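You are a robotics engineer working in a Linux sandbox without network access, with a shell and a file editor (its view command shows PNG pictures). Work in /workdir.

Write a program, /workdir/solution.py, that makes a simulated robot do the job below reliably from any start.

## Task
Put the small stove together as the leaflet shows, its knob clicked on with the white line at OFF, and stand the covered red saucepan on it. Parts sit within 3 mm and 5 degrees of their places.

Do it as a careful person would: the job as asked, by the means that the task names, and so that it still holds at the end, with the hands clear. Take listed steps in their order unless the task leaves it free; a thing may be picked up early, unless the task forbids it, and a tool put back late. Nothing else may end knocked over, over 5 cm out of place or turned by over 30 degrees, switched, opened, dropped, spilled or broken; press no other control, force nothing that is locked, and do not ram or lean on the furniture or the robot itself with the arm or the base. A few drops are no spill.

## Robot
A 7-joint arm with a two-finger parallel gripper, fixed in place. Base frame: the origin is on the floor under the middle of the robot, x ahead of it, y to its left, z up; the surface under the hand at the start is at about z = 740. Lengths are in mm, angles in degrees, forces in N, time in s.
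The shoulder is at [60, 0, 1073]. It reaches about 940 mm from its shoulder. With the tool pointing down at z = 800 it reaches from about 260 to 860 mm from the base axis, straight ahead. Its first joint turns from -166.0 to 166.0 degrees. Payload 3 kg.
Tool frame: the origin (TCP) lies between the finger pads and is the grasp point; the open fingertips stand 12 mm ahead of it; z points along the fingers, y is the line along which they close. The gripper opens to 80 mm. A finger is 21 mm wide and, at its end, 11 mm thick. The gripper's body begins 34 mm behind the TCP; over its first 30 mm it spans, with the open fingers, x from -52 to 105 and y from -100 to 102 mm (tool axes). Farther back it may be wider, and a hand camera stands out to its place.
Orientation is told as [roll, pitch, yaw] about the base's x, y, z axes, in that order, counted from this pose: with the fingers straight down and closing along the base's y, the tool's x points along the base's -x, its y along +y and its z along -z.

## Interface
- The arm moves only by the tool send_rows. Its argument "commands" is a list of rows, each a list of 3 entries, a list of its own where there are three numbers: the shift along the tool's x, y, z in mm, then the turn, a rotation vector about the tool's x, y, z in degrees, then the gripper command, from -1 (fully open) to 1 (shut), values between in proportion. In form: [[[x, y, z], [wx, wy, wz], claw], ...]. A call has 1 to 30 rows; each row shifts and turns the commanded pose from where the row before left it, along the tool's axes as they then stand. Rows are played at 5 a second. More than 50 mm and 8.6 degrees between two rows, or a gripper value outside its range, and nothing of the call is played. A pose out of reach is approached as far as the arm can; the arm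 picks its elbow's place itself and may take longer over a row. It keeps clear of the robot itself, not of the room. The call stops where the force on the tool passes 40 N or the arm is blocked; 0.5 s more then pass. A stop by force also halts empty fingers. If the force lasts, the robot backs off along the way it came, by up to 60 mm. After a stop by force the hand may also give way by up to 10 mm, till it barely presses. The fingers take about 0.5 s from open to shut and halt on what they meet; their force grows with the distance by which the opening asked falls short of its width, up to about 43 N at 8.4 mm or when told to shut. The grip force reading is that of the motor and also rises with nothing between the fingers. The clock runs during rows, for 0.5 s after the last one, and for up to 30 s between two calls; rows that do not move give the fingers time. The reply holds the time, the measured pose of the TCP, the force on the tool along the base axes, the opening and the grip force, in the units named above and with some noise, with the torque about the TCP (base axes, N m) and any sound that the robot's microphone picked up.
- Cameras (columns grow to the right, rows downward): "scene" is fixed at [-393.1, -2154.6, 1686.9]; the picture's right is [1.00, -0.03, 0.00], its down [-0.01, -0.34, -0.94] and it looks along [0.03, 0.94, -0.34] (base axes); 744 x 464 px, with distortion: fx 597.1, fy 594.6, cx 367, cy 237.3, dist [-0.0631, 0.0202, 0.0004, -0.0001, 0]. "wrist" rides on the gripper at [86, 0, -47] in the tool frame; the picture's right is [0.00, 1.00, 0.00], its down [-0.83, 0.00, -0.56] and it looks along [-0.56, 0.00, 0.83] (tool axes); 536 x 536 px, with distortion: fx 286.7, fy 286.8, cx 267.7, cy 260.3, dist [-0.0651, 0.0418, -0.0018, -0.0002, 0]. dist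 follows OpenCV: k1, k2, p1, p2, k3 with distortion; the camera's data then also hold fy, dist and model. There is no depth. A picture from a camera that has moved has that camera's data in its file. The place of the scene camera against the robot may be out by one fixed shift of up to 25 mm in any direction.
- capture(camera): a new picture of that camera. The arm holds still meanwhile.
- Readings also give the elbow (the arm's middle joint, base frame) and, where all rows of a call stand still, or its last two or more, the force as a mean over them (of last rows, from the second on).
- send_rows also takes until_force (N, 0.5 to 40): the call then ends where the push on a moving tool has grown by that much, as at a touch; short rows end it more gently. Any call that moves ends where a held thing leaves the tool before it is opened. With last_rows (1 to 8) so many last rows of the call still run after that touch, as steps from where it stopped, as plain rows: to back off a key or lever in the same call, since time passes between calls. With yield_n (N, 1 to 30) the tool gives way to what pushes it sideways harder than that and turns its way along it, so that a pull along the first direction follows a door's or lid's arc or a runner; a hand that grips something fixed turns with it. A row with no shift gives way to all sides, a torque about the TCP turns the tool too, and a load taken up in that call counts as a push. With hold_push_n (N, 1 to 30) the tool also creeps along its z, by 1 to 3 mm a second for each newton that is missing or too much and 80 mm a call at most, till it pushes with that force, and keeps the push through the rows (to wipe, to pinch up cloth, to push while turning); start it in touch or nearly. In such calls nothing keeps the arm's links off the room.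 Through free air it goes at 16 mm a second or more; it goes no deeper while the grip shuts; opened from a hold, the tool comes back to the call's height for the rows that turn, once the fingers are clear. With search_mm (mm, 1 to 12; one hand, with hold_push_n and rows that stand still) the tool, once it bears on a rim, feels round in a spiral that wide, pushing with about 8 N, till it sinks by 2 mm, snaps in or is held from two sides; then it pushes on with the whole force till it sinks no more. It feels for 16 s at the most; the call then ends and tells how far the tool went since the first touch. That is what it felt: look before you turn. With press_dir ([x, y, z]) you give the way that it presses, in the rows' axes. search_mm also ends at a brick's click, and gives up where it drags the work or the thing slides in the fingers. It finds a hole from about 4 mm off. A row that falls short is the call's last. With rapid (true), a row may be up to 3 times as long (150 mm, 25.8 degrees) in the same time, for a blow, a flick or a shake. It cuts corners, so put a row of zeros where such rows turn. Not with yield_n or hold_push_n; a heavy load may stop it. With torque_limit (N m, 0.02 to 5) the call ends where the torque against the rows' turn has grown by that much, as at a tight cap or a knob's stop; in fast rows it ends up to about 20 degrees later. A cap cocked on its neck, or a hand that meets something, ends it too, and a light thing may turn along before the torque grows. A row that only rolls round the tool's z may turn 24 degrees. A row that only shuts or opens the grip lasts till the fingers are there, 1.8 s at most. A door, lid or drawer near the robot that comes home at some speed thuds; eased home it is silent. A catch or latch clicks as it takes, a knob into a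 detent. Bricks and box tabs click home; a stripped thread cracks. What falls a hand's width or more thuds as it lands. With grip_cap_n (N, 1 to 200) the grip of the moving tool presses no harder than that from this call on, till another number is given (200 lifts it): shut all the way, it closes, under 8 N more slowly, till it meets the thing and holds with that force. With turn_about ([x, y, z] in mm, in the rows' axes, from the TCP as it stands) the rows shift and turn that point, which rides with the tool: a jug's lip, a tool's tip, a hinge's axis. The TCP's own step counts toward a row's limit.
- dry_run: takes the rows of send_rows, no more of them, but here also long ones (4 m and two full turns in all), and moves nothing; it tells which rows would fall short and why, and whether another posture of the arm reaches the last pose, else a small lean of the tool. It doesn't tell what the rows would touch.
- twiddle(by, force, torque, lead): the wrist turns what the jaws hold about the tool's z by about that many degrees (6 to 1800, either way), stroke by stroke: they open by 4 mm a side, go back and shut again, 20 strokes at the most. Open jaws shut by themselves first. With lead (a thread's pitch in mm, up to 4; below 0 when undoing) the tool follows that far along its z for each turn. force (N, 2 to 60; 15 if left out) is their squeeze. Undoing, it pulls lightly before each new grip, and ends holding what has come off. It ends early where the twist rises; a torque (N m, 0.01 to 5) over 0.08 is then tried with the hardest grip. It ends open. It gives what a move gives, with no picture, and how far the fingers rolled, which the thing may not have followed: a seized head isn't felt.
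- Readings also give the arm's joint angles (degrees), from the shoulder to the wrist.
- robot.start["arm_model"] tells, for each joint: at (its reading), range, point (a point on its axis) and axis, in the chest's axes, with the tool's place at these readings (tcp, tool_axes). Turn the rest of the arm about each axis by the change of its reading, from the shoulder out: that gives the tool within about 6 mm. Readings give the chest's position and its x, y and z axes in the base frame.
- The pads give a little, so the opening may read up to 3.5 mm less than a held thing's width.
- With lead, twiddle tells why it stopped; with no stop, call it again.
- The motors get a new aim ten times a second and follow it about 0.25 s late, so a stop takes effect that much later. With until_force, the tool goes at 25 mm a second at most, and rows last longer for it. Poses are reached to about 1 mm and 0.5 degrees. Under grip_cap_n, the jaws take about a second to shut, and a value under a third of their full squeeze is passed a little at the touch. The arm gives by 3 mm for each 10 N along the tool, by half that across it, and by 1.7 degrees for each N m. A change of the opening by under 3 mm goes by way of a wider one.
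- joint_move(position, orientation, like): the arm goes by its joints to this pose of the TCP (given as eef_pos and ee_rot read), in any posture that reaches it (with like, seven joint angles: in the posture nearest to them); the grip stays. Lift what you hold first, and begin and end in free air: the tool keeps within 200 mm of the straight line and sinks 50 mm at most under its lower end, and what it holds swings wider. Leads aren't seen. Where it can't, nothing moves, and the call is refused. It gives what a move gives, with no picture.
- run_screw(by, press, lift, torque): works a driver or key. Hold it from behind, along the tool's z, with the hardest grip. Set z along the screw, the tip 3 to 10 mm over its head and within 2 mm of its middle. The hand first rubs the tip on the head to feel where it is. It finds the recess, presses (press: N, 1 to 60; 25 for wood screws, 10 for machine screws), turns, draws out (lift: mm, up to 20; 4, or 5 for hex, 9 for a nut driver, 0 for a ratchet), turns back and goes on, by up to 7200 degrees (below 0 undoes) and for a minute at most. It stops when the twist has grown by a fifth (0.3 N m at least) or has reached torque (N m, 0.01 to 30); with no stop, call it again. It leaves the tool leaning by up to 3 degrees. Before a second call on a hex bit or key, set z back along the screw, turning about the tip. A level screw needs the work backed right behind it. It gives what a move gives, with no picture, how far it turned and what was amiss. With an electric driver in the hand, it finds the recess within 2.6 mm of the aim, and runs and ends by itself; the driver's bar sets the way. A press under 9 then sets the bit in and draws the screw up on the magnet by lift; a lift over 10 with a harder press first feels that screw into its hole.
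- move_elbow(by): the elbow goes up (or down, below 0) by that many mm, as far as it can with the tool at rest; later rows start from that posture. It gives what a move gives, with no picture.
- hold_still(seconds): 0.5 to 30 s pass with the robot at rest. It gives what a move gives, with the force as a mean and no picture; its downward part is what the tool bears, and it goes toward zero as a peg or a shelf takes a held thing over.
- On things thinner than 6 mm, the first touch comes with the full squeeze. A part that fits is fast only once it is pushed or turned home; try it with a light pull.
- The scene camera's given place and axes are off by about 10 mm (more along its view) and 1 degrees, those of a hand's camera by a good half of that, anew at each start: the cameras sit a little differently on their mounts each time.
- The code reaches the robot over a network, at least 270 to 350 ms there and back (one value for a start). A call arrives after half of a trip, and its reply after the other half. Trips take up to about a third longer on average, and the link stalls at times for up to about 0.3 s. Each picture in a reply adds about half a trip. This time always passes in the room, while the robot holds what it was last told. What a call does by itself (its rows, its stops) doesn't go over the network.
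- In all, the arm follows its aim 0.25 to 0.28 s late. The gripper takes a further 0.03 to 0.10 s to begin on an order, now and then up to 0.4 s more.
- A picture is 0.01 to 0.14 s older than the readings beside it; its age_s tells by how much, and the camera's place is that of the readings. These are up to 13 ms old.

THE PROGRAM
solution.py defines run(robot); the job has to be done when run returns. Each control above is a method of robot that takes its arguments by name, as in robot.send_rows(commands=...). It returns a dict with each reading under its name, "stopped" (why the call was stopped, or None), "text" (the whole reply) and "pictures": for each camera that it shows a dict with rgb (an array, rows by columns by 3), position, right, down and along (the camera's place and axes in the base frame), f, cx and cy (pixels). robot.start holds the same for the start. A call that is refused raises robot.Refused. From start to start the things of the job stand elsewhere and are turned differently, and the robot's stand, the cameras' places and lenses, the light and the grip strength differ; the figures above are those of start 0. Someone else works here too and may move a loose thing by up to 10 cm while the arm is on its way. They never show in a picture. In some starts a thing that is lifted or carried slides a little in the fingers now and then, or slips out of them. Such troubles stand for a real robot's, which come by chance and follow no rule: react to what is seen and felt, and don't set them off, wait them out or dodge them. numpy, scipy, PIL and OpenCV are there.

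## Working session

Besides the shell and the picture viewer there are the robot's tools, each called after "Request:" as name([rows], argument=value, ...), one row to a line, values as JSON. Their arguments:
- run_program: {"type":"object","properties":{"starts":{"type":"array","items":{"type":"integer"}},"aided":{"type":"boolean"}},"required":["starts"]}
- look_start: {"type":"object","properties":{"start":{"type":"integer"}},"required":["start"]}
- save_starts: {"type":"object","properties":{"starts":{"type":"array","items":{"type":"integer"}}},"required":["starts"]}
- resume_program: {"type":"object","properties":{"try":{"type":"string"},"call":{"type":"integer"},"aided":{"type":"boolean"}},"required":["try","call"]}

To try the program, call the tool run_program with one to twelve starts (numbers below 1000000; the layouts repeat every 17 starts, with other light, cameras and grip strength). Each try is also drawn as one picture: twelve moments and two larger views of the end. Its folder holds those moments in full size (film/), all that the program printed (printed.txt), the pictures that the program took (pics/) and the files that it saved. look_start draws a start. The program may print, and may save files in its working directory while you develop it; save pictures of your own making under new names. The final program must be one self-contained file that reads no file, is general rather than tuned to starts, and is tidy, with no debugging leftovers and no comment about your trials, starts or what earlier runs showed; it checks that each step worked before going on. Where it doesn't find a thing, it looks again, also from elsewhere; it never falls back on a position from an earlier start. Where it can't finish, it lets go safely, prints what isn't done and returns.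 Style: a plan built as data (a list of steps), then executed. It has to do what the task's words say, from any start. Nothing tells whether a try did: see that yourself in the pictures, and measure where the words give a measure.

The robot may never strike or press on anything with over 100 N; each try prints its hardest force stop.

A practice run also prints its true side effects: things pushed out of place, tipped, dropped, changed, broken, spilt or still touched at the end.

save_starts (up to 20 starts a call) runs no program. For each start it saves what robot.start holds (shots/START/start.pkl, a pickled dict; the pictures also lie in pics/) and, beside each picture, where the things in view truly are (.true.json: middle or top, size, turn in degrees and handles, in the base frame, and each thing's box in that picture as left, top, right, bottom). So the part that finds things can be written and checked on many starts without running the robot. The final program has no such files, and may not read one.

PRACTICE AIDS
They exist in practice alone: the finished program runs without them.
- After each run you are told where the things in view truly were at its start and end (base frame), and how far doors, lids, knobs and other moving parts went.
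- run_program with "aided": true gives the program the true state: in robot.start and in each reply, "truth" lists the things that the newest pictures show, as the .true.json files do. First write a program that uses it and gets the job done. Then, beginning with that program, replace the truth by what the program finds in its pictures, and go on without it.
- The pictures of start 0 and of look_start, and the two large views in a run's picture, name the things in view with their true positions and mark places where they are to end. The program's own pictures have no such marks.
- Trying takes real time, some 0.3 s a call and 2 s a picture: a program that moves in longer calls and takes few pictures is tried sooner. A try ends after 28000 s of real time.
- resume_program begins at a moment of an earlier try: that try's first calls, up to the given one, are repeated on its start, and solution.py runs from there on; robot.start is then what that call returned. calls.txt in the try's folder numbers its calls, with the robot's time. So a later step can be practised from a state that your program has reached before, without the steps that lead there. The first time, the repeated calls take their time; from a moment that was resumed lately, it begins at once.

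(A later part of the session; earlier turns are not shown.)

```bash
cd /workdir; cat src/a_geometry.py src/b_parts.py
```

```text
"""Assembles the tea burner of the leaflet and stands the covered saucepan on it.

Lengths are in mm, angles in degrees, forces in N.  A pose is a 4 x 4 matrix.
The frame of a part has its origin under its middle and z along its axis.
"""
from collections import Counter
from contextlib import suppress
from copy import copy
from dataclasses import dataclass, replace
from functools import cache
from heapq import heappop, heappush
from itertools import chain, combinations, islice, product, takewhile

import cv2
import numpy as np
from scipy.optimize import differential_evolution, least_squares
from scipy.spatial.transform import Rotation

TABLE = 740.0
BOARD = TABLE + 6.0
UP = np.array([0.0, 0.0, 1.0])


class Trouble(Exception):
    """A step did not work out."""


class OutOfReach(Trouble):
    """The hand did not get to a pose, though nothing stopped it."""


# ---------------------------------------------------------------- poses

def shift(x=0.0, y=0.0, z=0.0):
    pose = np.eye(4)
    pose[:3, 3] = x, y, z
    return pose


def turn(x=0.0, y=0.0, z=0.0):
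    """The pose of a rotation vector."""
    pose = np.eye(4)
    pose[:3, :3] = cv2.Rodrigues(np.radians([x, y, z]))[0]
    return pose


def rotation_vector(pose):
    return Rotation.from_matrix(pose[:3, :3]).as_rotvec(degrees=True)


def inverse(pose):
    return np.linalg.inv(pose)


def apply(pose, points):
    return np.asarray(points, float) @ pose[:3, :3].T + pose[:3, 3]


def unit(vectors):
    return vectors / (np.linalg.norm(vectors, axis=-1, keepdims=True) + 1e-12)


def wrap(angle, period=360.0):
    return (angle + period / 2) % period - period / 2


def bearing(vector):
    return np.degrees(np.arctan2(vector[1], vector[0]))


def heading(pose):
    return bearing(pose[:3, 0])


def lean(pose):
    return np.degrees(np.arccos(np.clip(pose[2, 2], -1, 1)))


def tumbled(pose):
    return lean(pose) > 40


def upright(pose):
    return shift(*pose[:3, 3]) @ turn(z=heading(pose))


def apart(a, b):
    return np.linalg.norm(a[:3, 3] - b[:3, 3])


def angle_between(a, b):
    return np.linalg.norm(rotation_vector(inverse(a) @ b))


def around(count):
    """Unit vectors, evenly spread round the z axis."""
    angles = np.arange(count) * 2 * np.pi / count
    return np.c_[np.cos(angles), np.sin(angles), np.zeros(count)]


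# ---------------------------------------------------------------- shapes

class Box:
    def __init__(self, x, y, z, yaw=0.0):
        self.frame = turn(z=yaw)
        self.low, self.high = np.array([x, y, z], float).T

    def corners(self):
        return apply(self.frame, list(product(*zip(self.low, self.high))))

    def edges(self):
        corners = self.corners()
        return [(corners[i], corners[j]) for i, j in combinations(range(8), 2) if i ^ j in (1, 2, 4)]

    def distance(self, points):
        excess = self.excess(points)
        return np.linalg.norm(np.maximum(excess, 0), axis=0) + np.minimum(excess.max(0), 0)

    def excess(self, points):
        """How far the points lie beyond the box, one row for each of its axes."""
        local = self.frame[:3, :3].T @ points.reshape(-1, 3).T
        return np.maximum(self.low[:, None] - local, local - self.high[:, None]).reshape(3, *points.shape[:-1])

    def hides(self, points, eye):
        """Which of the points the box hides from the eye."""
        start, way = self.frame[:3, :3].T @ points.T, self.frame[:3, :3].T @ (eye - points).T + 1e-9
        a, b = (self.low[:, None] + 1 - start) / way, (self.high[:, None] - 1 - start) / way
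        return np.minimum(a, b).max(0).clip(0) < np.maximum(a, b).min(0).clip(None, 1)

    def surface(self, step):
        ticks = [np.linspace(a, b, int((b - a) / step) + 2) for a, b in zip(self.low, self.high)]
        grid = np.array(list(product(*ticks)))
        return apply(self.frame, grid[((grid == self.low) | (grid == self.high)).any(1)])


class Shape:
    """A turned profile of (radius, height) corners and boxes, with the edges that show in a picture.

    circles are (radius, height), walls pairs of those, beads (radius, height, radius of the rounding), lines pairs of
    points, rods pairs of (point, radius).
    It looks the same after a turn by its period (0 if it is round).  A rounded shape shows its silhouette only.
    """
    CELL = 0.25
    MARGIN = 40.0

    def __init__(self, profile, circles=(), walls=(), beads=(), boxes=(), lines=(), rods=(), period=0.0, rounded=False):
        self.profile = np.array(profile, float)
        self.beads = [(*circle, 0.0) for circle in circles] + list(beads)
        self.walls, self.boxes, self.lines, self.rods = walls, boxes, lines, rods
        self.period, self.rounded = period, rounded
        self.radius, self.height = self.profile.max(0)
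        corners = np.vstack([[self.radius, 0, self.height]] + [box.corners() for box in boxes])
        self.span = np.hypot(corners[:, 0], corners[:, 1]).max()
        self.top = corners[:, 2].max()
        size = np.array([self.height + 2 * self.MARGIN, self.radius + self.MARGIN]) / self.CELL
        section = np.zeros(size.astype(int), np.uint8)
        cv2.fillPoly(section, [np.round((self.profile + [0, self.MARGIN]) / self.CELL * 16).astype(np.int32)], 1, shift=4)
        outside, inside = (cv2.distanceTransform(mask, cv2.DIST_L2, 5) for mask in (1 - section, section))
        self.gaps = (outside - inside) * self.CELL

    def profile_distance(self, points):
        rows, columns = self.gaps.shape
        column = np.hypot(points[..., 0], points[..., 1]) / self.CELL + 0.5
        row = (points[..., 2] + self.MARGIN) / self.CELL + 0.5
        return self.gaps[row.clip(0, rows - 1).astype(int), column.clip(0, columns - 1).astype(int)]

    def distance(self, points):
        return np.min([self.profile_distance(points)] + [box.distance(points) for box in self.boxes], axis=0)

    def contains(self, points):
        inside = self.profile_distance(points) < -0.4
        for box in self.boxes:
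            inside |= box.excess(points).max(0) < -0.3
        return inside

    def surface(self, step):
        rims = [around(int(6.3 * radius / step) + 4) * radius + UP * height for radius, height in self.profile]
        return np.vstack(rims + [box.surface(step) for box in self.boxes])

    def hides(self, points, eye):
        """Which of the points the shape hides from the eye (all in the shape's frame)."""
        sight = unit(eye - points)
        middle, size = UP * self.top / 2, np.hypot(self.span, self.top / 2)
        nearest = np.maximum(((middle - points) * sight).sum(1), 0)[:, None]
        hidden = np.linalg.norm(points + nearest * sight - middle, axis=1) < size
        if hidden.any():
            first = np.maximum(nearest - size, 1.2)
            depths = (first + (nearest + size - first) * np.linspace(0, 1, 70) ** 1.3)[hidden]
            hidden[hidden] = self.contains(points[hidden, None] + depths[..., None] * sight[hidden, None]).any(1)
        return hidden

    def outline(self, eye, step):
        """Points on the edges seen from the eye, and the directions of the edges there."""
        points, ways, lines = [], [], list(self.lines)
        for radius, height, rounding in self.beads:
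            rim = around(int(np.clip(6.3 * radius / step, 16, 120)))
            core, way = rim * radius + UP * height, np.cross(UP, rim)
            for side in {rounding, -rounding}:
                points.append(core + side * unit(np.cross(way, eye - core)))
                ways.append(way)
        for (r0, z0), (r1, z1) in self.walls:
            cosine = (r0 + (r1 - r0) / (z1 - z0) * (eye[2] - z0)) / max(np.hypot(*eye[:2]), 1e-6)
            if abs(cosine) < 0.9:
                for side in (1, -1):
                    out = turn(z=bearing(eye) + side * np.degrees(np.arccos(cosine)))[:3, 0]
                    lines.append((out * r0 + UP * z0, out * r1 + UP * z1))
        for (start, r0), (end, r1) in self.rods:
            out = unit(np.cross(np.subtract(end, start), eye - start))
            lines += [(start + side * r0 * out, end + side * r1 * out) for side in (1, -1)]
        for start, end in np.array(lines, float):
            count = int(np.clip(np.linalg.norm(end - start) / step, 2, 40))
            points.append(start + (np.arange(count)[:, None] + 1) / (count + 1) * (end - start))
            ways.append(np.tile(unit(end - start), (count, 1)))
        points, ways = np.vstack(points), np.vstack(ways)
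        seen = ~self.hides(points, eye)
        if self.rounded:
            seen &= ~self.hides(points, 2 * points - eye)
        return points[seen], ways[seen]


# ---------------------------------------------------------------- the things of the job

def turned(profile, edges, walls, **more):
    """A shape whose visible circles and walls are given by the numbers of its profile's corners."""
    return Shape(profile, [profile[i] for i in edges], [(profile[i], profile[i + 1]) for i in walls], **more)


def edges_of(boxes, shortest, above=0.0):
    return [(a, b) for box in boxes for a, b in box.edges()
            if np.linalg.norm(b - a) > shortest and max(a[2], b[2]) > above]


# The stove's frame lies on the board under the burner tube, x to the stove's back.
DECK = 75.0
SPINDLE_PLACE = shift(-123.0, -82.0, DECK)
STOVE_BODY = Box((-155, 105), (-120, 120), (0, DECK))
STOVE_INLET = Box((58, 72), (-141, -120), (35, 55))
WORK_BOARD = Box((-215, 155), (-420, 420), (-6, 0))

TUBE = turned([(0, 0), (13.8, 0), (13.8, 19.5), (11.8, 22), (9.4, 22), (9.4, 14), (0, 14)], (1, 2, 3, 4), (1,))
SPINDLE = turned([(0, 0), (11.8, 0), (11.8, 2.2), (2.8, 2.2), (2.8, 13.5), (0, 14)], (1, 2, 3), (3,))
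TRAY = turned([(15, 0), (70, 0), (76, 14), (73.4, 14), (67.7, 3), (15, 3)], (2, 3, 4, 5), ())
BASE = turned([(14.8, 0), (21, 0), (21, 20), (29, 20), (29, 30), (25.3, 30), (24.6, 23), (7.8, 23), (7.8, 19),
               (14.8, 19)], (1, 3, 4, 5, 6, 7), (1, 3))
RING = turned([(13, 0), (23.5, 0), (23.5, 6), (29, 6), (29, 16.2), (22.8, 20.1), (13, 19.2)], (3, 4, 5, 6), (3,))
CAP = turned([(0, 0), (10.7, 0), (10.7, 5.4), (16.2, 5.4), (16.2, 13.9), (14.8, 15.2), (0, 16)], (1, 3, 4, 5), (1, 3),
             rounded=True)

SUPPORT_BARS = [Box(x, (-2.2, 2.2), z, yaw) for yaw in (0, 90, 180, 270)
                for x, z in (((32.4, 86.4), (54.8, 64)), ((79.4, 86.4), (12, 54.8)))]
SUPPORT = turned([(77.9, 0), (84.9, 0), (84.9, 12), (77.9, 12)], (0, 1, 2, 3), (), period=90,
                 boxes=SUPPORT_BARS, lines=edges_of(SUPPORT_BARS, 6))

KNOB_RIDGE = Box((-14.4, 14.4), (-4.9, 4.9), (14, 28))
KNOB_LINE = Box((0.3, 14.6), (-1.45, 1.45), (28.3, 28.4))
KNOB = turned([(0, 0), (15.8, 0.6), (15.8, 14.3), (0, 14.3)], (1, 2), (1,), period=360, boxes=[KNOB_RIDGE],
              lines=edges_of([KNOB_RIDGE], 2, above=20) + edges_of([KNOB_LINE], 2, above=28.35))

PAN = Shape([(0, 0), (55.5, 0), (57.6, 5), (61.7, 70), (60.9, 70.8), (60, 70), (56, 8), (53.7, 4.4), (0, 4.4)],
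            circles=[(53.7, 4.4)], walls=[((58.15, 5.4), (61.9, 67.4))], beads=[(53.25, 2.9, 4.0), (60.9, 70, 1.1)],
            boxes=[Box((62, 177), (-5, 5), (63, 69))], rods=[(((82, 0, 61.4), 8.0), ((170, 0, 71.9), 9.6))], period=360)
LID = turned([(0, 0), (57, 0), (57, 7), (64, 7), (64, 9), (35, 17), (6, 20), (6, 25), (12.6, 25), (12.6, 35.3),
              (11, 36.6), (0, 37)], (4, 8, 9), (8,))


def patch(radii, height):
    return np.vstack([around(16) * radius + UP * height for radius in radii])


def strip(start, end):
    return np.linspace(start, end, 12)


@dataclass(eq=False)
class Part:
    """A loose part: the circles (radii, height) by which it is found, the colours of spots on it, and how steeply it
    may lie."""
    name: str
    shape: Shape
    rims: tuple
    colours: tuple
    steepest: float = 18.0


PARTS = {part.name: part for part in (
    Part("drip tray", TRAY, ((76, 73.4), 14), (("pale", patch((25, 45, 60), 3)),), 6.0),
    Part("burner base", BASE, ((29, 25.3, 7.8), 29), (("pale", patch((12, 17, 27), 28)),)),
    Part("flame ring", RING, ((29, 13), 17), (("brass", patch((16, 21, 26), 19)),)),
    Part("burner cap", CAP, ((16.3,), 14), (("black", patch((4, 8, 13), 15.5)),), 24.0),
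    Part("pan support", SUPPORT, ((77.9, 84.9), 9),
         (("black", patch((80.5, 82.5), 12)),
          ("black", np.vstack([apply(turn(z=yaw), strip((36, 0, 64), (84, 0, 64))) for yaw in (0, 90, 180, 270)]))), 6.0),
    Part("knob", KNOB, ((15.8,), 11),
         (("black", patch((10, 13), 14)), ("line", strip((3, 0, 28.4), (12, 0, 28.4))),
          ("black", strip((-12, 0, 28.3), (-3, 0, 28.3))))),
    Part("saucepan", PAN, ((62, 59.8), 69.5),
         (("pale", patch((15, 30, 45), 69.5)), ("black", strip((90, 0, 62), (170, 0, 72)))), 4.0),
    Part("lid", LID, ((64,), 9), (("red", patch((25, 40, 55), 15)), ("black", patch((4, 8), 37))), 6.0),
)}
SHAPES = {"burner tube": TUBE, "spindle": SPINDLE, **{name: part.shape for name, part in PARTS.items()}}
```

```bash
cd /workdir; cat src/c_vision.py src/d_search.py
```

```text
# ---------------------------------------------------------------- pictures

def finger_boxes(opening):
    """Both fingers in the tool frame: the pad, the bend and the root of each."""
    half = opening / 2
    sections = ((10.5, (0, 11), (-9, 12)), (10.5, (2, 18), (-22, -9)), (10.5, (8, 26), (-38, -22)))
    return [Box((-width, width), sorted(side * (half + y) for y in across), z)
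            for side in (1, -1) for width, across, z in sections]


class Mount:
    """How far the hand camera sits off its stated place, and how firmly that is known in each direction."""

    def __init__(self):
        self.error = np.eye(4)
        self.firmness = np.zeros((6, 6))


class Picture:
    STATED_MOUNT = shift(85.75, 0, -47.3) @ turn(y=-34.2) @ turn(z=90)

    def __init__(self, data, opening, mount):
        self.mount, self.opening = mount, opening
        self.rgb = np.ascontiguousarray(data["rgb"], np.uint8)
        self.stated = shift(*data["position"])
        left, _, right = np.linalg.svd(np.array([data["right"], data["down"], data["along"]], float).T)
        self.stated[:3, :3] = left @ right
        self.focal = np.array([data["f"], data.get("fy", data["f"])], float)
        self.centre = np.array([data["cx"], data["cy"]], float)
        self.distortion = np.array(data.get("dist", np.zeros(5)), float)
        self.tool = self.stated @ inverse(self.STATED_MOUNT)
        self.free = self.mask_hand()
        self.carried = []
        self.balanced = (self.rgb / self.white()).astype(np.float32)
        self.tones = cv2.GaussianBlur(np.sqrt(0.85 * self.balanced + 0.02), (0, 0), 0.6)

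    @property
    def pose(self):
        return self.stated @ self.mount.error

    @property
    def eye(self):
        return self.pose[:3, 3]

    def white(self):
        """The colour that pale grey things have in this picture."""
        colours = self.rgb[::4, ::4].reshape(-1, 3).astype(float)
        most, least = colours.max(1), colours.min(1)
        pale = colours[(least > 0.7 * most) & (most > 60) & (most < 245)]
        return np.median(pale, axis=0) if len(pale) > 100 else np.full(3, 150.0)

    def mask_hand(self):
        mask = np.ones(self.rgb.shape[:2], np.uint8)
        for box in finger_boxes(self.opening):
            cv2.fillConvexPoly(mask, cv2.convexHull(self.project(apply(self.tool, box.corners())).astype(np.int32)), 0)
        mask[-45:] = 0
        uncertain = np.array_equal(self.mount.error, np.eye(4))
        size = 51 if uncertain else 7
        return cv2.erode(mask, np.ones((size, size), np.uint8)) > 0

    def project(self, points):
        pose = self.pose
        local = (points - pose[:3, 3]) @ pose[:3, :3]
        depth = np.maximum(local[..., 2], 1e-3)
        x, y = (local[..., 0] / depth).clip(-2, 2), (local[..., 1] / depth).clip(-2, 2)
        k1, k2, p1, p2, k3 = self.distortion
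        r2 = x * x + y * y
        gain = 1 + r2 * (k1 + r2 * (k2 + r2 * k3))
        return np.stack([x * gain + 2 * p1 * x * y + p2 * (r2 + 2 * x * x),
                         y * gain + 2 * p2 * x * y + p1 * (r2 + 2 * y * y)], -1) * self.focal + self.centre

    def rays(self, pixels):
        """Unit directions in the camera's frame."""
        flat = ((pixels - self.centre) / self.focal).reshape(-1, 1, 2)
        flat = cv2.undistortPoints(flat, np.eye(3), self.distortion).reshape(-1, 2)
        return unit(np.c_[flat, np.ones(len(flat))])

    def shows(self, pixels):
        rows, columns = self.free.shape
        u, v = pixels[..., 0], pixels[..., 1]
        inside = (u > 2) & (u < columns - 3) & (v > 2) & (v < rows - 3)
        return inside & self.free[v.clip(0, rows - 1).astype(int), u.clip(0, columns - 1).astype(int)]

    def sees(self, places, screens=()):
        """Which places are in view.  screens are the (shape, pose) of things that may stand in the way."""
        seen = self.shows(self.project(places))
        for screen, frame in [*screens, *self.carried]:
            if seen.any():
                seen[seen] = ~screen.hides(apply(inverse(frame), places[seen]), apply(inverse(frame), self.eye))
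        return seen

    def colours(self, places):
        return self.sample(self.project(places)[None], self.balanced)

    def sample(self, pixels, image=None):
        """Colours at a two-dimensional array of pixels."""
        pixels = pixels.astype(np.float32)
        return cv2.remap(self.tones if image is None else image, pixels[..., 0], pixels[..., 1],
                         cv2.INTER_LINEAR, borderMode=cv2.BORDER_REPLICATE)


def ramp(values, low, high):
    return np.clip((values - low) / (high - low), 0, 1)


def tint(name, colours):
    """How well white-balanced colours answer to the name, from 0 to 1."""
    hue, saturation, value = np.moveaxis(cv2.cvtColor(colours, cv2.COLOR_RGB2HSV), -1, 0)
    if name == "black":
        return ramp(value, 0.7, 0.4) * ramp(saturation * value, 0.14, 0.07)
    if name == "pale":
        return ramp(value, 0.35, 0.55) * ramp(saturation, 0.42, 0.28)
    if name == "line":
        return ramp(value, 1.1, 1.4)
    if name == "brass":
        return ramp(abs(hue - 41), 13, 8) * ramp(saturation, 0.3, 0.5)
    return ramp(abs(wrap(hue - 2)), 15, 9) * ramp(saturation, 0.3, 0.5)


def calibrate(pictures, mount):
    """Finds the camera's mounting error from features that several pictures share.

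    Returns the places of those features.
    """
    sift = cv2.SIFT_create(contrastThreshold=0.012)
    features = []
    for picture in pictures:
        grey = cv2.cvtColor(picture.rgb, cv2.COLOR_RGB2GRAY)
        keys, descriptors = sift.detectAndCompute(grey, picture.free.astype(np.uint8))
        if len(keys) > 10:
            features.append((picture, picture.rays(np.array([key.pt for key in keys]) - 0.25), descriptors))
    matches = []
    for (a, rays_a, keys_a), (b, rays_b, keys_b) in combinations(features, 2):
        for best, second in cv2.BFMatcher().knnMatch(keys_a, keys_b, k=2):
            if best.distance < 0.8 * second.distance:
                matches.append((a.stated, rays_a[best.queryIdx], b.stated, rays_b[best.trainIdx]))
    if len(matches) < 100:
        raise Trouble("too little shows in the pictures to calibrate the camera")
    pose_a, ray_a, pose_b, ray_b = (np.array(column) for column in zip(*matches))

    def crossing(x):
        error = shift(*x[:3]) @ turn(*x[3:])
        a, b = pose_a @ error, pose_b @ error
        way_a, way_b = np.einsum("nij,nj->ni", a[:, :3, :3], ray_a), np.einsum("nij,nj->ni", b[:, :3, :3], ray_b)
        normal, base = np.cross(way_a, way_b), b[:, :3, 3] - a[:, :3, 3]
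        size = np.linalg.norm(normal, axis=1) + 1e-9
        depth_a, depth_b = ((np.cross(base, way) * normal).sum(1) / size ** 2 for way in (way_b, way_a))
        miss = (base * normal).sum(1) / size / (np.hypot(depth_a, depth_b) + 1e-9) * pictures[0].focal[0]
        places = a[:, :3, 3] + way_a * depth_a[:, None]
        sound = (np.minimum(depth_a, depth_b) > 80) & (size > 0.1) & (abs(places[:, 2] - TABLE - 130) < 145)
        return miss, places, sound

    x = np.zeros(6)
    for limit in (14.0, 5.0, 2.0, 1.0):
        miss, places, sound = crossing(x)
        sound &= abs(miss) < limit
        solution = least_squares(lambda x: np.r_[crossing(x)[0][sound], 0.02 * x], x, loss="cauchy", f_scale=limit / 4)
        x = solution.x
    if sound.sum() < 80:
        raise Trouble("the pictures do not agree on the camera's place")
    mount.error, mount.firmness = shift(*x[:3]) @ turn(*x[3:]), np.linalg.qr(solution.jac, mode="r")
    for picture in pictures:
        picture.free = picture.mask_hand()
    return crossing(x)[1][sound]


def recalibrate(sightings, mount, rough):
    """Refines the mounting error from (picture, place) sightings of one landmark, whose height is known.

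    Returns the landmark's place.
    """
    pixels = [picture.project(place) for picture, place in sightings]
    error = mount.error

    def misses(x):
        mount.error = error @ shift(*x[:3]) @ turn(*x[3:6])
        seen = [picture.project(rough + x[6:]) - pixel for (picture, _), pixel in zip(sightings, pixels)]
        return np.r_[np.ravel(seen), 0.25 * mount.firmness @ x[:6], 0.8 * x[8]]

    x = least_squares(misses, np.zeros(9), loss="soft_l1", f_scale=0.6).x
    log("recal", x, misses(x))
    misses(x)
    return rough + x[6:]


# ---------------------------------------------------------------- fitting shapes to pictures

PROFILE_STEP = 0.5
EDGE_CONTRAST = 0.03
RANDOM = np.random.default_rng(0)


def nudged(shape, pose, change):
    """The pose after a shift and a turn about the shape's middle, both in its own frame."""
    middle = shift(z=shape.height / 2)
    return pose @ middle @ shift(*change[:3]) @ turn(*change[3:]) @ inverse(middle)


def levelled(shape, pose):
    middle = shift(z=shape.top / 2)
    return upright(pose @ middle) @ inverse(middle)


def edge_profiles(shape, pose, pictures, screens, reach):
    """Edge strength across each visible edge point, and how far a change of pose moves the point across."""
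    ticks = np.arange(-reach - PROFILE_STEP, reach + PROFILE_STEP * 1.5, PROFILE_STEP)
    profiles, slopes = [np.zeros((0, len(ticks) - 2))], [np.zeros((0, 6))]
    for picture in pictures:
        eye = apply(inverse(pose), picture.eye)
        points, ways = shape.outline(eye, 3.0 * np.linalg.norm(eye) / picture.focal[0])
        places = apply(pose, points)
        pixels = picture.project(places)
        seen = picture.sees(places, screens)
        if seen.sum() < 6:
            continue
        points, ways, pixels = points[seen], ways[seen], pixels[seen]
        along = unit(picture.project(apply(pose, points + 0.05 * ways)) - pixels)
        across = along[:, ::-1] * [1, -1]
        line = pixels[:, None] + ticks[:, None] * across[:, None]
        before, after = (picture.sample(line + side * along[:, None]) for side in (-0.8, 0.8))
        rise = np.linalg.norm((before + after)[:, 2:] - (before + after)[:, :-2], axis=-1) / 2
        skew = np.linalg.norm(after - before, axis=-1)[:, 1:-1] / 1.6
        profiles.append(np.maximum(rise - skew, 0))
        moved = [picture.project(apply(nudged(shape, pose, 0.05 * change), points)) for change in np.eye(6)]
        slopes.append(np.stack([((after - pixels) * across).sum(1) / 0.05 for after in moved], 1))
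    return np.vstack(profiles), np.vstack(slopes)


def ridges(profiles, blur):
    """Marks the places of the edges in the profiles, nearly regardless of their contrast."""
    peak = profiles >= cv2.dilate(profiles, np.ones((1, 3), np.uint8))
    marks = peak * profiles ** 2 / (profiles ** 2 + EDGE_CONTRAST ** 2)
    widest = int(2.5 * blur / PROFILE_STEP)
    padded = np.pad(marks, ((0, 0), (widest, widest)))
    return np.max([padded[:, widest + k:widest + k + marks.shape[1]] * np.exp(-0.5 * (k * PROFILE_STEP / blur) ** 2)
                   for k in range(-widest, widest + 1)], axis=0)


@dataclass
class Fit:
    pose: np.ndarray
    score: float = 0.0
    points: int = 0
    colour: float = 0.0


def fit(shape, guess, pictures, spread, screens=()):
    """Fits the shape's edges to the pictures.

    spread is how far the guess may be out along and about its x, y and z.
    The score is the share of the edges that the pictures bear out.
    """
    spread = np.array(spread, float) * [1, 1, 1, 1, 1, bool(shape.period)]
    change = np.zeros(6)
    for scale, blur in ((1.0, 1.6), (0.4, 1.0)):
        reach = 30 * scale
        profiles, slopes = edge_profiles(shape, nudged(shape, guess, change), pictures, screens, reach)
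        if len(profiles) < 15:
            return Fit(guess)
        some = slice(None, None, len(profiles) // 500 + 1)
        marks, slopes = ridges(profiles[some], blur), slopes[some]
        best = np.zeros((1, 6))
        for count, size in ((3000, 0.6), (1000, 0.25), (600, 0.1)):
            trials = best[RANDOM.integers(len(best), size=count)] + RANDOM.normal(size=(count, 6)) * spread * scale * size
            trials = np.vstack([best, trials])
            index = np.rint((trials @ slopes.T + reach) / PROFILE_STEP).astype(int).clip(0, marks.shape[1] - 1)
            merit = marks[np.arange(len(marks)), index].mean(1)
            merit -= 0.01 * (((change + trials) / (spread + 1e-9)) ** 2).sum(1)
            best = trials[np.argsort(-merit)[:12]]
        change += best[0]
    for blur in (1.2, 0.8, 0.8):
        reach = 4.0
        profiles, slopes = edge_profiles(shape, nudged(shape, guess, change), pictures, screens, reach)
        if len(profiles) < 15:
            return Fit(guess)
        rows = np.arange(len(profiles))
        ticks = np.arange(profiles.shape[1]) * PROFILE_STEP - reach
        merit = ridges(profiles, 0.1) * np.exp(-0.5 * (ticks / blur) ** 2)
        index = merit[:, 1:-1].argmax(1) + 1
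        left, top, right = (profiles[rows, index + k] for k in (-1, 0, 1))
        offset = ticks[index] + PROFILE_STEP * ((right - left) / (2 * (2 * top - left - right) + 1e-9)).clip(-0.5, 0.5)
        weight = merit[rows, index]
        stiffness = 4.0 / (spread + 1e-4) ** 2
        change += np.linalg.solve((slopes.T * weight) @ slopes + np.diag(stiffness),
                                  (slopes.T * weight) @ offset - stiffness * change)
    return Fit(nudged(shape, guess, change), float(weight.mean()), len(weight))


def fit_widening(shape, guess, pictures, spreads, screens):
    """Fits with each spread in turn, going on from the last fit only where the next is clearly better."""
    best = fit(shape, guess, pictures, spreads[0], screens)
    for spread in spreads[1:]:
        result = fit(shape, best.pose, pictures, spread, screens)
        if result.score > best.score + 0.08 and result.points > 0.6 * best.points:
            best = result
    return best


# ---------------------------------------------------------------- searching

class Plan:
    """The pictures redrawn as one view from above of a level area."""

    def __init__(self, pictures, frame, half_size, cell, screens=()):
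        self.frame, self.cell = frame, cell
        y, x = np.meshgrid(*(np.arange(-half, half + cell / 2, cell) for half in half_size[::-1]))
        self.places = apply(frame, np.stack([x, y, np.zeros_like(x)], -1))
        self.views = []
        for picture in pictures:
            sight = picture.eye - self.places
            distance = np.linalg.norm(sight, axis=-1)
            weight = picture.sees(self.places, screens) * ((sight[..., 2] / distance) ** 2 * 300 / distance) ** 2
            if weight.any():
                self.views.append((picture, picture.project(self.places), weight.astype(np.float32)))
        self.weight = sum(weight for _, _, weight in self.views) + np.full(x.shape, 1e-3, np.float32)

    def mean(self, measure):
        total = sum(weight * measure(picture, pixels) for picture, pixels, weight in self.views)
        return total / self.weight

    def tint(self, name):
        return self.mean(lambda picture, pixels: tint(name, picture.sample(pixels, picture.balanced)))

    def roundness(self, radii):
        """How much of circles of these radii shows round each place."""
        def directions(picture, pixels):
            tones = picture.sample(pixels)
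            gx, gy = (cv2.Sobel(tones, -1, dx, 1 - dx, scale=0.25) for dx in (0, 1))
            return ((gx + 1j * gy) ** 2).sum(-1) / ((gx ** 2 + gy ** 2).sum(-1) + 0.07 ** 2)

        edges = self.mean(directions)
        offsets = self.offsets(max(radii) + 4)
        kernel = sum(np.exp(-0.5 * ((abs(offsets) - radius) / 1.2) ** 2) / radius ** 0.5 for radius in radii)
        kernel = kernel / kernel.sum() * np.exp(2j * np.angle(offsets))
        return self.correlate(edges.real, kernel.real) + self.correlate(edges.imag, kernel.imag)

    def offsets(self, half_size):
        ticks = np.arange(-int(half_size / self.cell), int(half_size / self.cell) + 1) * self.cell
        return ticks[:, None] + 1j * ticks

    @staticmethod
    def correlate(values, kernel):
        return cv2.filter2D(np.float32(values), -1, np.float32(kernel), borderType=cv2.BORDER_CONSTANT)

    def peaks(self, values, count, least):
        """The places of the highest local maxima."""
        tops = (values >= cv2.dilate(values, np.ones((9, 9), np.uint8))) & (values > max(least, 0.3 * values.max()))
        return self.places[tops][np.argsort(-values[tops])[:count]]


def find_board(pictures):
    """The rough frame of the stove, from the white board that it stands on; None if that does not show."""
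    plan = Plan(pictures, shift(300, 0, BOARD), (900, 1200), 6.0)
    pale = (2 * plan.tint("pale") - 1) * (plan.weight > 0.01)
    best = (0.45, None)
    for yaw in np.arange(-90, 90, 1.5):
        local = plan.offsets(500) * np.exp(-1j * np.radians(yaw))
        beyond = np.maximum(abs(local.real) - 185, abs(local.imag) - 420)
        inner, outer = (beyond < 0) & (beyond > -60), (beyond > 0) & (beyond < 40)
        match = plan.correlate(pale, (inner / inner.sum() - outer / outer.sum()) / 2)
        if match.max() > best[0]:
            best = (match.max(), shift(*plan.places.reshape(-1, 3)[match.argmax()]) @ turn(z=yaw))
    frame = best[1]
    if frame is None:
        return None
    return frame @ turn(z=0 if frame[:3, 0] @ frame[:3, 3] > 0 else 180) @ shift(x=30)


def best_views(pictures, pose, shape, screens, count=4):
    """The pictures that show a shape at this pose best."""
    spots = apply(pose, around(12) * shape.radius + UP * shape.height)
    worth = [picture.sees(spots, screens).mean() ** 2 / apart(picture.pose, pose) for picture in pictures]
    return [pictures[i] for i in np.argsort(worth)[::-1][:count] if worth[i] > 0]


def find_stove(pictures, rough):
    """The stove's frame, from its burner tube and its spindle; None if they do not show."""
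    found = []
    for shape, place, radii, height in ((TUBE, shift(z=DECK), (9.4, 13.8), 21), (SPINDLE, SPINDLE_PLACE, (11.8,), 2)):
        plan = Plan(pictures, rough @ place @ shift(z=height), (130, 130), 1.0)
        guesses = [shift(*spot - UP * height) for spot in plan.peaks(plan.roundness(radii), 3, 0.05)]
        found.append([fit(shape, guess, best_views(pictures, guess, shape, (), 6), (2, 2, 1, 0, 0, 0)) for guess in guesses])
    span = np.hypot(*SPINDLE_PLACE[:2, 3])
    pairs = [(tube, spindle) for tube, spindle in product(*found)
             if abs(apart(tube.pose, spindle.pose) - span) < 3 and min(tube.score, spindle.score) > 0.25]
    if not pairs:
        return None
    tube, spindle = max(pairs, key=lambda pair: pair[0].score + pair[1].score)
    return stove_frame(tube.pose, spindle.pose)


def stove_frame(tube, spindle):
    yaw = bearing(spindle[:3, 3] - tube[:3, 3]) - bearing(SPINDLE_PLACE[:3, 3])
    return shift(*tube[:2, 3], BOARD) @ turn(z=wrap(yaw))


def find_leaflet(spots, stove):
    """The leaflet's stand as (box, pose), from the places of the features on its face."""
    local = apply(inverse(stove), spots)
    local = local[(local[:, 0] > 150) & (local[:, 0] < 520) & (local[:, 2] > 35) & (abs(local[:, 1]) < 400)]
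    slope = np.tan(np.radians(29))
    foot, yaw, sides = 180.0, 0.0, (-300, 300)
    if len(local) > 20:
        feet = local[:, 0] - slope * local[:, 2]
        line = least_squares(lambda x: feet - x[0] - x[1] * local[:, 1], [np.median(feet), 0], loss="cauchy", f_scale=3)
        across = np.percentile(local[abs(line.fun) < 10, 1], [1, 99]) if (abs(line.fun) < 10).sum() > 15 else None
        if across is not None:
            foot, yaw, sides = line.x[0], -np.degrees(line.x[1]), (across[1] - 425, across[0] + 425)
    return Box((0, 150), sides, (-60, 300)), stove @ shift(x=foot) @ turn(z=yaw) @ turn(y=29)


def colour_match(part, pose, pictures, screens):
    """How well the part's worst group of coloured spots shows at this pose.  A line is judged against its two sides."""
    shares = []
    for name, spots in part.colours:
        values, places = [np.zeros(0)], apply(pose, spots)
        for picture in pictures:
            colours = picture.colours(places)
            if name == "line":
                colours /= 0.02 + sum(picture.colours(places + side * pose[:3, 1]) for side in (-3.2, 3.2)) / 2
            values.append(tint(name, colours)[0][picture.sees(places, screens)])
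        values = np.concatenate(values)
        if len(values) > 3:
            shares.append(values.mean())
    return float(min(shares, default=0.0))


def merit(result):
    """How good a fit is.  A part is taken to lean only where that is clearly better."""
    return result.score * (0.2 + result.colour) * (1.0 if lean(result.pose) < 0.5 else 0.9)


def examine(part, guess, pictures, spread, screens=()):
    result = fit(part.shape, guess, pictures, spread, screens)
    result.colour = colour_match(part, result.pose, pictures, screens)
    return result


def convincing(result):
    return result.score > 0.3 and result.colour > 0.45


def borne_out(result):
    """Whether a close fit shows the part.  A share of a short outline is soon met by chance, so there colour counts too."""
    return result.score > 0.56 or (result.score > 0.33 and (result.points > 200 or convincing(result)))


def identify(part, guess, pictures, screens):
    """Fits the part round a rough place, level or leaning, whichever way it is turned."""
    yaws = [0]
    if part.shape is KNOB:
        yaws = range(0, 360, 30)
    elif part.shape.period:
        yaws = [max(np.arange(0, part.shape.period, 2.0),
                    key=lambda yaw: colour_match(part, guess @ turn(z=yaw), pictures, screens))]
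    results = []
    for start, tilt in ((levelled(part.shape, guess), 0.0), (guess, 0.7 * part.steepest)):
        spread = np.array([4, 4, 4, tilt, tilt, 15 if part.shape is KNOB else 4])
        best = max((examine(part, start @ turn(z=yaw), pictures, spread, screens) for yaw in yaws), key=merit)
        results += [best] + [examine(part, best.pose, pictures, spread * scale, screens) for scale in (0.8, 0.4)]
    return max(results, key=merit)


def search(part, pictures, area, half_size, screens):
    """Fits the part to the likeliest places on a level area; the best first."""
    radii, height = part.rims
    name, spots = part.colours[0]
    plan = Plan(pictures, area @ shift(z=height), half_size, 1.5, [screen for screen in screens if isinstance(screen[0], Box)])
    if not plan.views:
        return []
    inner, outer = np.hypot(spots[:, 0], spots[:, 1]).min() - 1, np.hypot(spots[:, 0], spots[:, 1]).max() + 1
    ring = (abs(plan.offsets(outer)) >= inner) & (abs(plan.offsets(outer)) <= outer)
    likely = (plan.roundness(radii) + 0.02).clip(0) * plan.correlate(plan.tint(name), ring / ring.sum()) ** 2
    results = []
    for spot in plan.peaks(likely, 5, 0.015):
        guess = shift(*spot - UP * height)
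        if any(shape in (KNOB, CAP) and apart(guess, pose) < 20 for shape, pose in screens):
            continue
        results.append(identify(part, guess, best_views(pictures, guess, part.shape, screens), screens))
        if results[-1].score > 0.62 and results[-1].colour > 0.75:
            break
    return sorted(results, key=merit, reverse=True)
```

```bash
cd /workdir; cat src/e_arm.py src/f_planning.py
```

```text
# ---------------------------------------------------------------- the arm

SHOULDER = np.array([60.0, 0.0, 1073.0])
UPPER_ARM, FOREARM, WRIST_OFFSET = 327.0, 393.0, 88.0
DOWN = turn(y=180)
FULLY_OPEN = 80.0
FINGERTIP = 12.0


def wrist_of(tool):
    return apply(tool, [0, 0, -207]) - SHOULDER


def wrist_frame(tool, swing):
    """Where the arm's wrist lies, with the elbow swung off the top by an angle.  y is the axis of the sixth joint."""
    hub = forearm = wrist_of(tool)
    for _ in range(4):
        axis = unit(np.cross(forearm, tool[:3, 2]))
        centre = hub + WRIST_OFFSET * np.cross(axis, tool[:3, 2])
        span = np.linalg.norm(centre)
        bend = np.degrees(np.arccos(min(1.0, (span ** 2 + FOREARM ** 2 - UPPER_ARM ** 2) / (2 * span * FOREARM))))
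        forearm = apply(turn(*unit(centre) * swing) @ turn(*unit(np.cross(UP, centre)) * (bend + 12)), centre)
    along = unit(forearm - axis * (forearm @ axis))
    frame = shift(*centre + SHOULDER)
    frame[:3, :3] = np.c_[np.cross(axis, along), axis, along]
    return frame


def attitude(tool):
    """The tool's lean from straight down, as a rotation vector, and its yaw within the last joint's range."""
    level = tool @ DOWN
    swing = unit(np.cross(UP, level[:3, 2])) * lean(level)
    middle = bearing(wrist_of(tool)) + 45
    return swing, middle + wrap(heading(turn(*-swing) @ level) - middle)


def stretch(tool):
    wrist = wrist_of(tool)
    along = wrist @ tool[:3, 2]
    return np.hypot(np.linalg.norm(wrist - along * tool[:3, 2]) - WRIST_OFFSET, along)


def twist(tool):
    """How far the last joint is from the middle of its range."""
    return abs(attitude(tool)[1] - bearing(wrist_of(tool)) - 45)


def reachable(tool):
    return stretch(tool) < 716 and twist(tool) < 155 and np.hypot(*wrist_of(tool)[:2]) > 230


def course(start, end, stride):
    """The poses on the way from start to end, at most a stride apart, setting off and arriving gently.

    Where the arm can do it, the tool's lean turns with its yaw, which keeps a held thing level.
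    """
    (swing_a, yaw_a), (swing_b, yaw_b) = attitude(start), attitude(end)
    own_a, own_b = apply(turn(z=-yaw_a), swing_a), apply(turn(z=-yaw_b), swing_b)
    turning = np.hypot(max(np.linalg.norm(swing_b - swing_a), np.linalg.norm(own_b - own_a)), yaw_b - yaw_a)
    count = int(max(apart(start, end) / stride, turning / 7.2)) + 1
    steps = np.ones(count) if stride < 10 or count < 2 else np.r_[1 / 3, 2 / 3, np.ones(count - 1), 2 / 3, 1 / 3]
    stages = [(t, shift(*start[:3, 3] + t * (end - start)[:3, 3]), turn(z=yaw_a + t * (yaw_b - yaw_a)))
              for t in np.cumsum(steps) / steps.sum()]
    level = [place @ yaw @ turn(*own_a + t * (own_b - own_a)) @ DOWN for t, place, yaw in stages]
    if all(reachable(pose) and stretch(pose) < max(700, stretch(start), stretch(end)) + 1 for pose in level):
        return level
    return [place @ turn(*swing_a + t * (swing_b - swing_a)) @ yaw @ DOWN for t, place, yaw in stages]


def viewpoint(target, towards, tilt, distance):
    """The tool pose from which the camera looks at the target, along a heading and a tilt off straight down."""
    tool = shift(*target) @ turn(z=towards) @ turn(y=-tilt) @ shift(z=distance) @ turn(x=180) @ turn(z=-90)
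    tool = tool @ inverse(Picture.STATED_MOUNT)
    for _ in range(80):
        if stretch(tool) > 700:
            tool = shift(*-5 * unit(wrist_of(tool))) @ tool
    return tool


class Arm:
    def __init__(self, robot):
        self.robot = robot
        self.mount = Mount()
        self.bias = np.eye(4)
        self.sounds = ""
        self.read(robot.start)
        self.aim = self.reading
        self.claw = float(np.clip(1 - self.opening / 40, -1, 1))

    @property
    def pose(self):
        """The tool's pose, reckoned as the pictures reckon it."""
        return self.reading @ self.bias

    def call(self, control, **arguments):
        try:
            return getattr(self.robot, control)(**arguments)
        except self.robot.Refused as refusal:
            raise Trouble(f"the robot refused: {refusal}") from refusal

    def read(self, reply):
        self.reading = shift(*reply["eef_pos"])
        self.reading[:3, :3] = Rotation.from_euler("xyz", reply["ee_rot"], degrees=True).as_matrix() @ DOWN[:3, :3]
        self.opening = reply["grip_width"]
        self.force = np.array(reply["contact_force"], float)
        self.leaning = "leant on" in reply["text"]
        self.joints = reply["joint angles"]
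        self.sounds += str(reply.get("heard", ""))
        return reply

    def heard_click(self):
        return "snap" in self.sounds or "click" in self.sounds

    def rows(self, poses):
        """The rows that lead from the present aim through these poses."""
        aims = [self.aim] + [pose @ inverse(self.bias) for pose in poses]
        changes = [inverse(a) @ b for a, b in zip(aims, aims[1:])]
        return [[change[:3, 3].tolist(), rotation_vector(change).tolist(), self.claw] for change in changes]

    def through(self, goals, stride):
        return [pose for a, b in zip([self.aim @ self.bias, *goals], goals) for pose in course(a, b, stride)]

    def play(self, poses, **options):
        """Goes through the poses, one a row.  Returns why the arm was stopped, or None.

        The arm comes to rest a little off its aim, so the aim is reckoned from both the rows and the readings.
        """
        for first in range(0, len(poses), 30):
            some = poses[first:first + 30]
            stopped = self.read(self.call("send_rows", commands=self.rows(some), **options))["stopped"]
            aim = some[-1] @ inverse(self.bias)
            miss = inverse(aim) @ self.reading
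            share = 1.0 if stopped or apart(aim, self.reading) > 5 else 0.35
            self.aim = aim @ shift(*share * miss[:3, 3]) @ turn(*share * rotation_vector(miss))
            if stopped:
                return stopped
        return None

    def follow(self, goals, stride, **options):
        return self.play(self.through(goals, stride), **options)

    def can_follow(self, *goals):
        legs = [course(a, b, 40.0) for a, b in zip([self.aim @ self.bias, *goals], goals)]
        every = sum(map(len, legs)) // (30 - len(legs)) + 1
        poses = [pose for leg in legs for pose in leg[::-every][::-1]]
        reply = self.call("dry_run", commands=self.rows(poses))
        if reply.get("would fall short"):
            log("  dry", len(poses), reply["text"])
        return not reply.get("would fall short")

    def move(self, *goals, stride=40.0, **options):
        stopped = self.follow(goals, stride, **options)
        if stopped:
            raise Trouble(f"the arm was stopped: {stopped}")
        if apart(self.pose, goals[-1]) > 12 or angle_between(self.pose, goals[-1]) > 4:
            raise OutOfReach("the arm fell short of a pose")

    def settle(self, goal, **options):
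        """Moves to the goal and takes out what is left of the arm's error."""
        for _ in range(2):
            if apart(self.pose, goal) > 1.1 or angle_between(self.pose, goal) > 1.0:
                self.move(goal, stride=8.0, **options)
                log("    settle", inverse(goal) @ self.pose)

    def contorted(self):
        """Whether the shoulder joints have wound up against each other, which costs reach and precision."""
        return abs(self.joints[2]) > 65

    def unwind(self):
        """Takes the posture with the elbow on top.  The tool comes back to its pose, but needs room meanwhile."""
        azimuth = bearing(wrist_of(self.reading))
        angles = Rotation.from_matrix((self.reading @ DOWN)[:3, :3]).as_euler("xyz", degrees=True)
        self.read(self.call("joint_move", position=self.reading[:3, 3].tolist(), orientation=angles.tolist(),
                            like=[float(azimuth), -5, 0, 115, 0, 70, float(azimuth - attitude(self.reading)[1])]))
        self.aim = self.reading
        log("  unwound", self.joints)

    def feel_for_hole(self):
        """Feels round with the held thing, which bears on a rim, until it sinks."""
        self.play([self.pose] * 2, hold_push_n=8, search_mm=5, press_dir=(-self.reading[2, :3]).tolist())
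        self.aim = self.reading

    def grip(self, opening, **options):
        self.claw = float(np.clip(1 - opening / 40, -1, 1))
        self.play([self.aim @ self.bias], **options)

    def picture(self):
        data = self.call("capture", camera="wrist")["pictures"]["wrist"]
        picture = Picture(data, self.opening, self.mount)
        self.bias = inverse(self.reading) @ picture.tool
        return picture


# ---------------------------------------------------------------- grasps and free space

LEAST_ROOM = 1.0


def drum(sections, count):
    """Points on circles of (y, radius) round the y axis."""
    return np.vstack([around(count)[:, [0, 2, 1]] * radius + (0, y, 0) for y, radius in sections])


HAND = np.vstack([
    Box((-31, 31), (-102, 102), (-105, -34)).surface(10.0), Box((32, 105), (-15, 15), (-85, -46)).surface(10.0),
    Box((-52, -31), (-17, 17), (-85, -44)).surface(10.0), Box((-50, 50), (-50, 50), (-280, -105)).surface(25.0),
    drum([(y, np.sqrt((53 if y > 0 else 51) ** 2 - max(0, abs(y) - 60) ** 2)) for y in range(-105, 106, 10)], 32) - UP * 77])
WRIST = np.vstack([
    drum([(-55, 30), (-45, 52), (-15, 52), (15, 52), (45, 52), (70, 52), (95, 50), (115, 46), (130, 25)], 12),
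    Box((-28, 28), (60, 120), (-160, -50)).surface(30.0)])


def hand_points(tool):
    """Points on the hand and on the wrist, wherever the elbow may have drifted to."""
    return np.vstack([apply(tool, HAND)] + [apply(wrist_frame(tool, swing), WRIST) for swing in (-20, 0, 20)])


@cache
def finger_points(opening):
    return np.vstack([box.surface(4.0) for box in finger_boxes(opening)])


def clearance(points, obstacles):
    """The least distance of the points from the table and the obstacles, counted up to 40 mm."""
    least = np.minimum(40.0, points[:, 2].min() - TABLE)
    for shape, pose in obstacles:
        local = pose[:3, :3].T @ (points - pose[:3, 3]).T
        if isinstance(shape, Shape):
            local = local[:, abs(local).max(0) < max(shape.span, shape.top) + least]
        if local.size:
            least = np.minimum(least, shape.distance(local.T).min())
    return least


def ranked(choices, *costs):
    """Yields (total cost, choice), the cheapest first.  A cost is worked out only once it matters."""
    heap = [(0.0, 0, number) for number in range(len(choices))]
    while heap:
        total, stage, number = heappop(heap)
        if stage == len(costs):
            yield total, choices[number]
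        elif (total := total + costs[stage](choices[number])) < np.inf:
            heappush(heap, (total, stage + 1, number))


def strain(tool):
    """What it costs to be near the arm's limits; infinite beyond them."""
    if not reachable(tool):
        return np.inf
    length, roll = stretch(tool), twist(tool) / 150
    return max(0.0, (length - 680) / 20, 2 * (length - 706)) + roll ** 4 + 0.1 * roll


def crowding(tool, opening, obstacles):
    """What the nearness of obstacles costs; infinite where the hand does not fit."""
    fingers = clearance(apply(shift(z=1.5) @ tool, finger_points(round(opening))), obstacles)
    hand = clearance(hand_points(tool), obstacles) if fingers > 0.8 else 0.0
    return np.inf if hand < LEAST_ROOM else max(0.0, 6 - fingers) ** 2 / 8 + max(0.0, 60 / hand - 3)


@dataclass(eq=False)
class Grasp:
    """The tool's pose in a part's frame, the way out of it, the width that it holds and the opening with which it comes.

    A grasp that is not firm may turn the part in the fingers.  It only serves to fetch the part out of a tight spot.
    """
    pose: np.ndarray
    way_out: np.ndarray
    width: float
    opening: float
    cost: float
    firm: bool = True

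    def fits(self, opening):
        """Whether the shut fingers stand as far apart as they do on the part."""
        return max(0.6, self.width - 6 if self.firm else 5) < opening < self.width + 3.5

    def tool(self, place, back=0.0):
        """The tool's pose at the part, or drawn back from it: along the way out at first, then straight up."""
        first = min(back, 25.0)
        return shift(z=back - first) @ place @ shift(*self.way_out * first) @ self.pose


def grasps(spot, yaws, width, opening, tilts=(0, 10, -10, 20, -20, 30, 38, 46), cost=0.0, base=np.eye(4)):
    """Grasps whose pads reach down to a spot, turned about the upright through it and tilted about their closing line."""
    return [Grasp(base @ shift(*spot) @ turn(z=yaw) @ shift(z=FINGERTIP / np.cos(np.radians(tilt))) @ turn(y=tilt) @ DOWN,
                  base[:3, 2], width, opening, cost + (tilt / 20) ** 2 * (2 if tilt < 0 else 1))
            for yaw in yaws for tilt in tilts]


ALL_ROUND = range(0, 360, 10)
GRASPS = {
    "drip tray": [grasp for yaw in ALL_ROUND
                  for grasp in grasps((0, 0, 0), (90, 270), 2.6, 11, (0,),
                                      base=turn(z=yaw) @ shift(71.6, 0, 8) @ turn(y=24))],
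    "burner base": grasps((0, 0, 15), ALL_ROUND, 58, 78) + grasps((0, 0, 21), ALL_ROUND, 58, 72, cost=1.5),
    "flame ring": grasps((0, 0, 7.5), ALL_ROUND, 58, 78) + grasps((0, 0, 8.5), range(0, 360, 5), 58, 70, cost=1.5),
    "burner cap": grasps((0, 0, 7.5), ALL_ROUND, 32.4, 50),
    "pan support": [grasp for yaw in (0, 90, 180, 270) for facing, cost in ((180, 0.0), (0, 2.0))
                    for grasp in grasps((46, 0, 51), (facing,), 4.4, 22, cost=cost, base=turn(z=yaw))],
    "knob": (grasps((0, 0, 18.5), (0, 180), 11, 28) + grasps((0, 0, 18.5), (90, 270), 28.8, 44, cost=1.0)
             + [replace(grasp, firm=False) for grasp in grasps((0, 0, 4), ALL_ROUND, 31.6, 48)]),
    "saucepan": [grasp for yaw in range(80, 281, 20)
                 for grasp in grasps((0, 0, 0), (90, 270), 4.8, 20, (0, 10), abs(yaw - 180) / 100,
                                     base=turn(z=yaw) @ shift(58.2, 0, 46) @ turn(y=3.4))],
    "lid": grasps((0, 0, 23), ALL_ROUND, 25.2, 46),
}

# The width of each small part, and the lowest and highest that the pads may reach down to on it.
PINCHES = {"burner base": (58, 15, 24), "flame ring": (58, 7, 11), "burner cap": (32.4, 6, 10), "knob": (31, 18, 24)}


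def way_room(grasp, place, obstacles):
    """The least free space round the hand on its way out of a grasp."""
    return clearance(np.vstack([apply(grasp.tool(place, back), HAND) for back in (0, 15, 50)]), obstacles)


def pinches(name, place, obstacles):
    """Grasps of a small part, askew and off its middle, that leave the hand most room: one for each quarter turn."""
    width, lowest, highest = PINCHES[name]

    def grasp_of(yaw, tilt, roll, along, across, height):
        base = turn(z=yaw) @ shift(z=height - 0.45 * width * abs(np.sin(np.radians(roll)))) @ turn(x=roll) @ shift(along, across)
        cost = (roll / 12) ** 2 + (along / 5) ** 2 + (across / 6) ** 2 + ((height - lowest) / 3) ** 2
        grasp, = grasps((0, 0, 0), (0,), width, min(FULLY_OPEN, width + 11 + 2 * abs(across)), (tilt,), cost, base)
        return replace(grasp, way_out=place[2, :3], firm=False)

    def tightness(x):
        grasp = grasp_of(*x)
        tool = grasp.tool(place)
        room = min(14.0, 3 * (715 - stretch(tool)), 155 - twist(tool))
        if room > -30:
            fingers = clearance(apply(tool, finger_points(round(grasp.opening))), obstacles)
            room = min(room, 3 * fingers, clearance(apply(tool, HAND), obstacles))
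        return grasp.cost + max(0.0, (stretch(tool) - 700) / 6) ** 2 - room - 5 * min(room, 4.0)

    bounds = [(-30, 52), (-32, 32), (-6, 6), (-7, 7), (lowest, highest)]
    return [grasp_of(*differential_evolution(tightness, [(yaw, yaw + 90), *bounds], popsize=10, maxiter=35, polish=False,
                                             seed=RANDOM).x) for yaw in (0, 90, 180, 270)]
```

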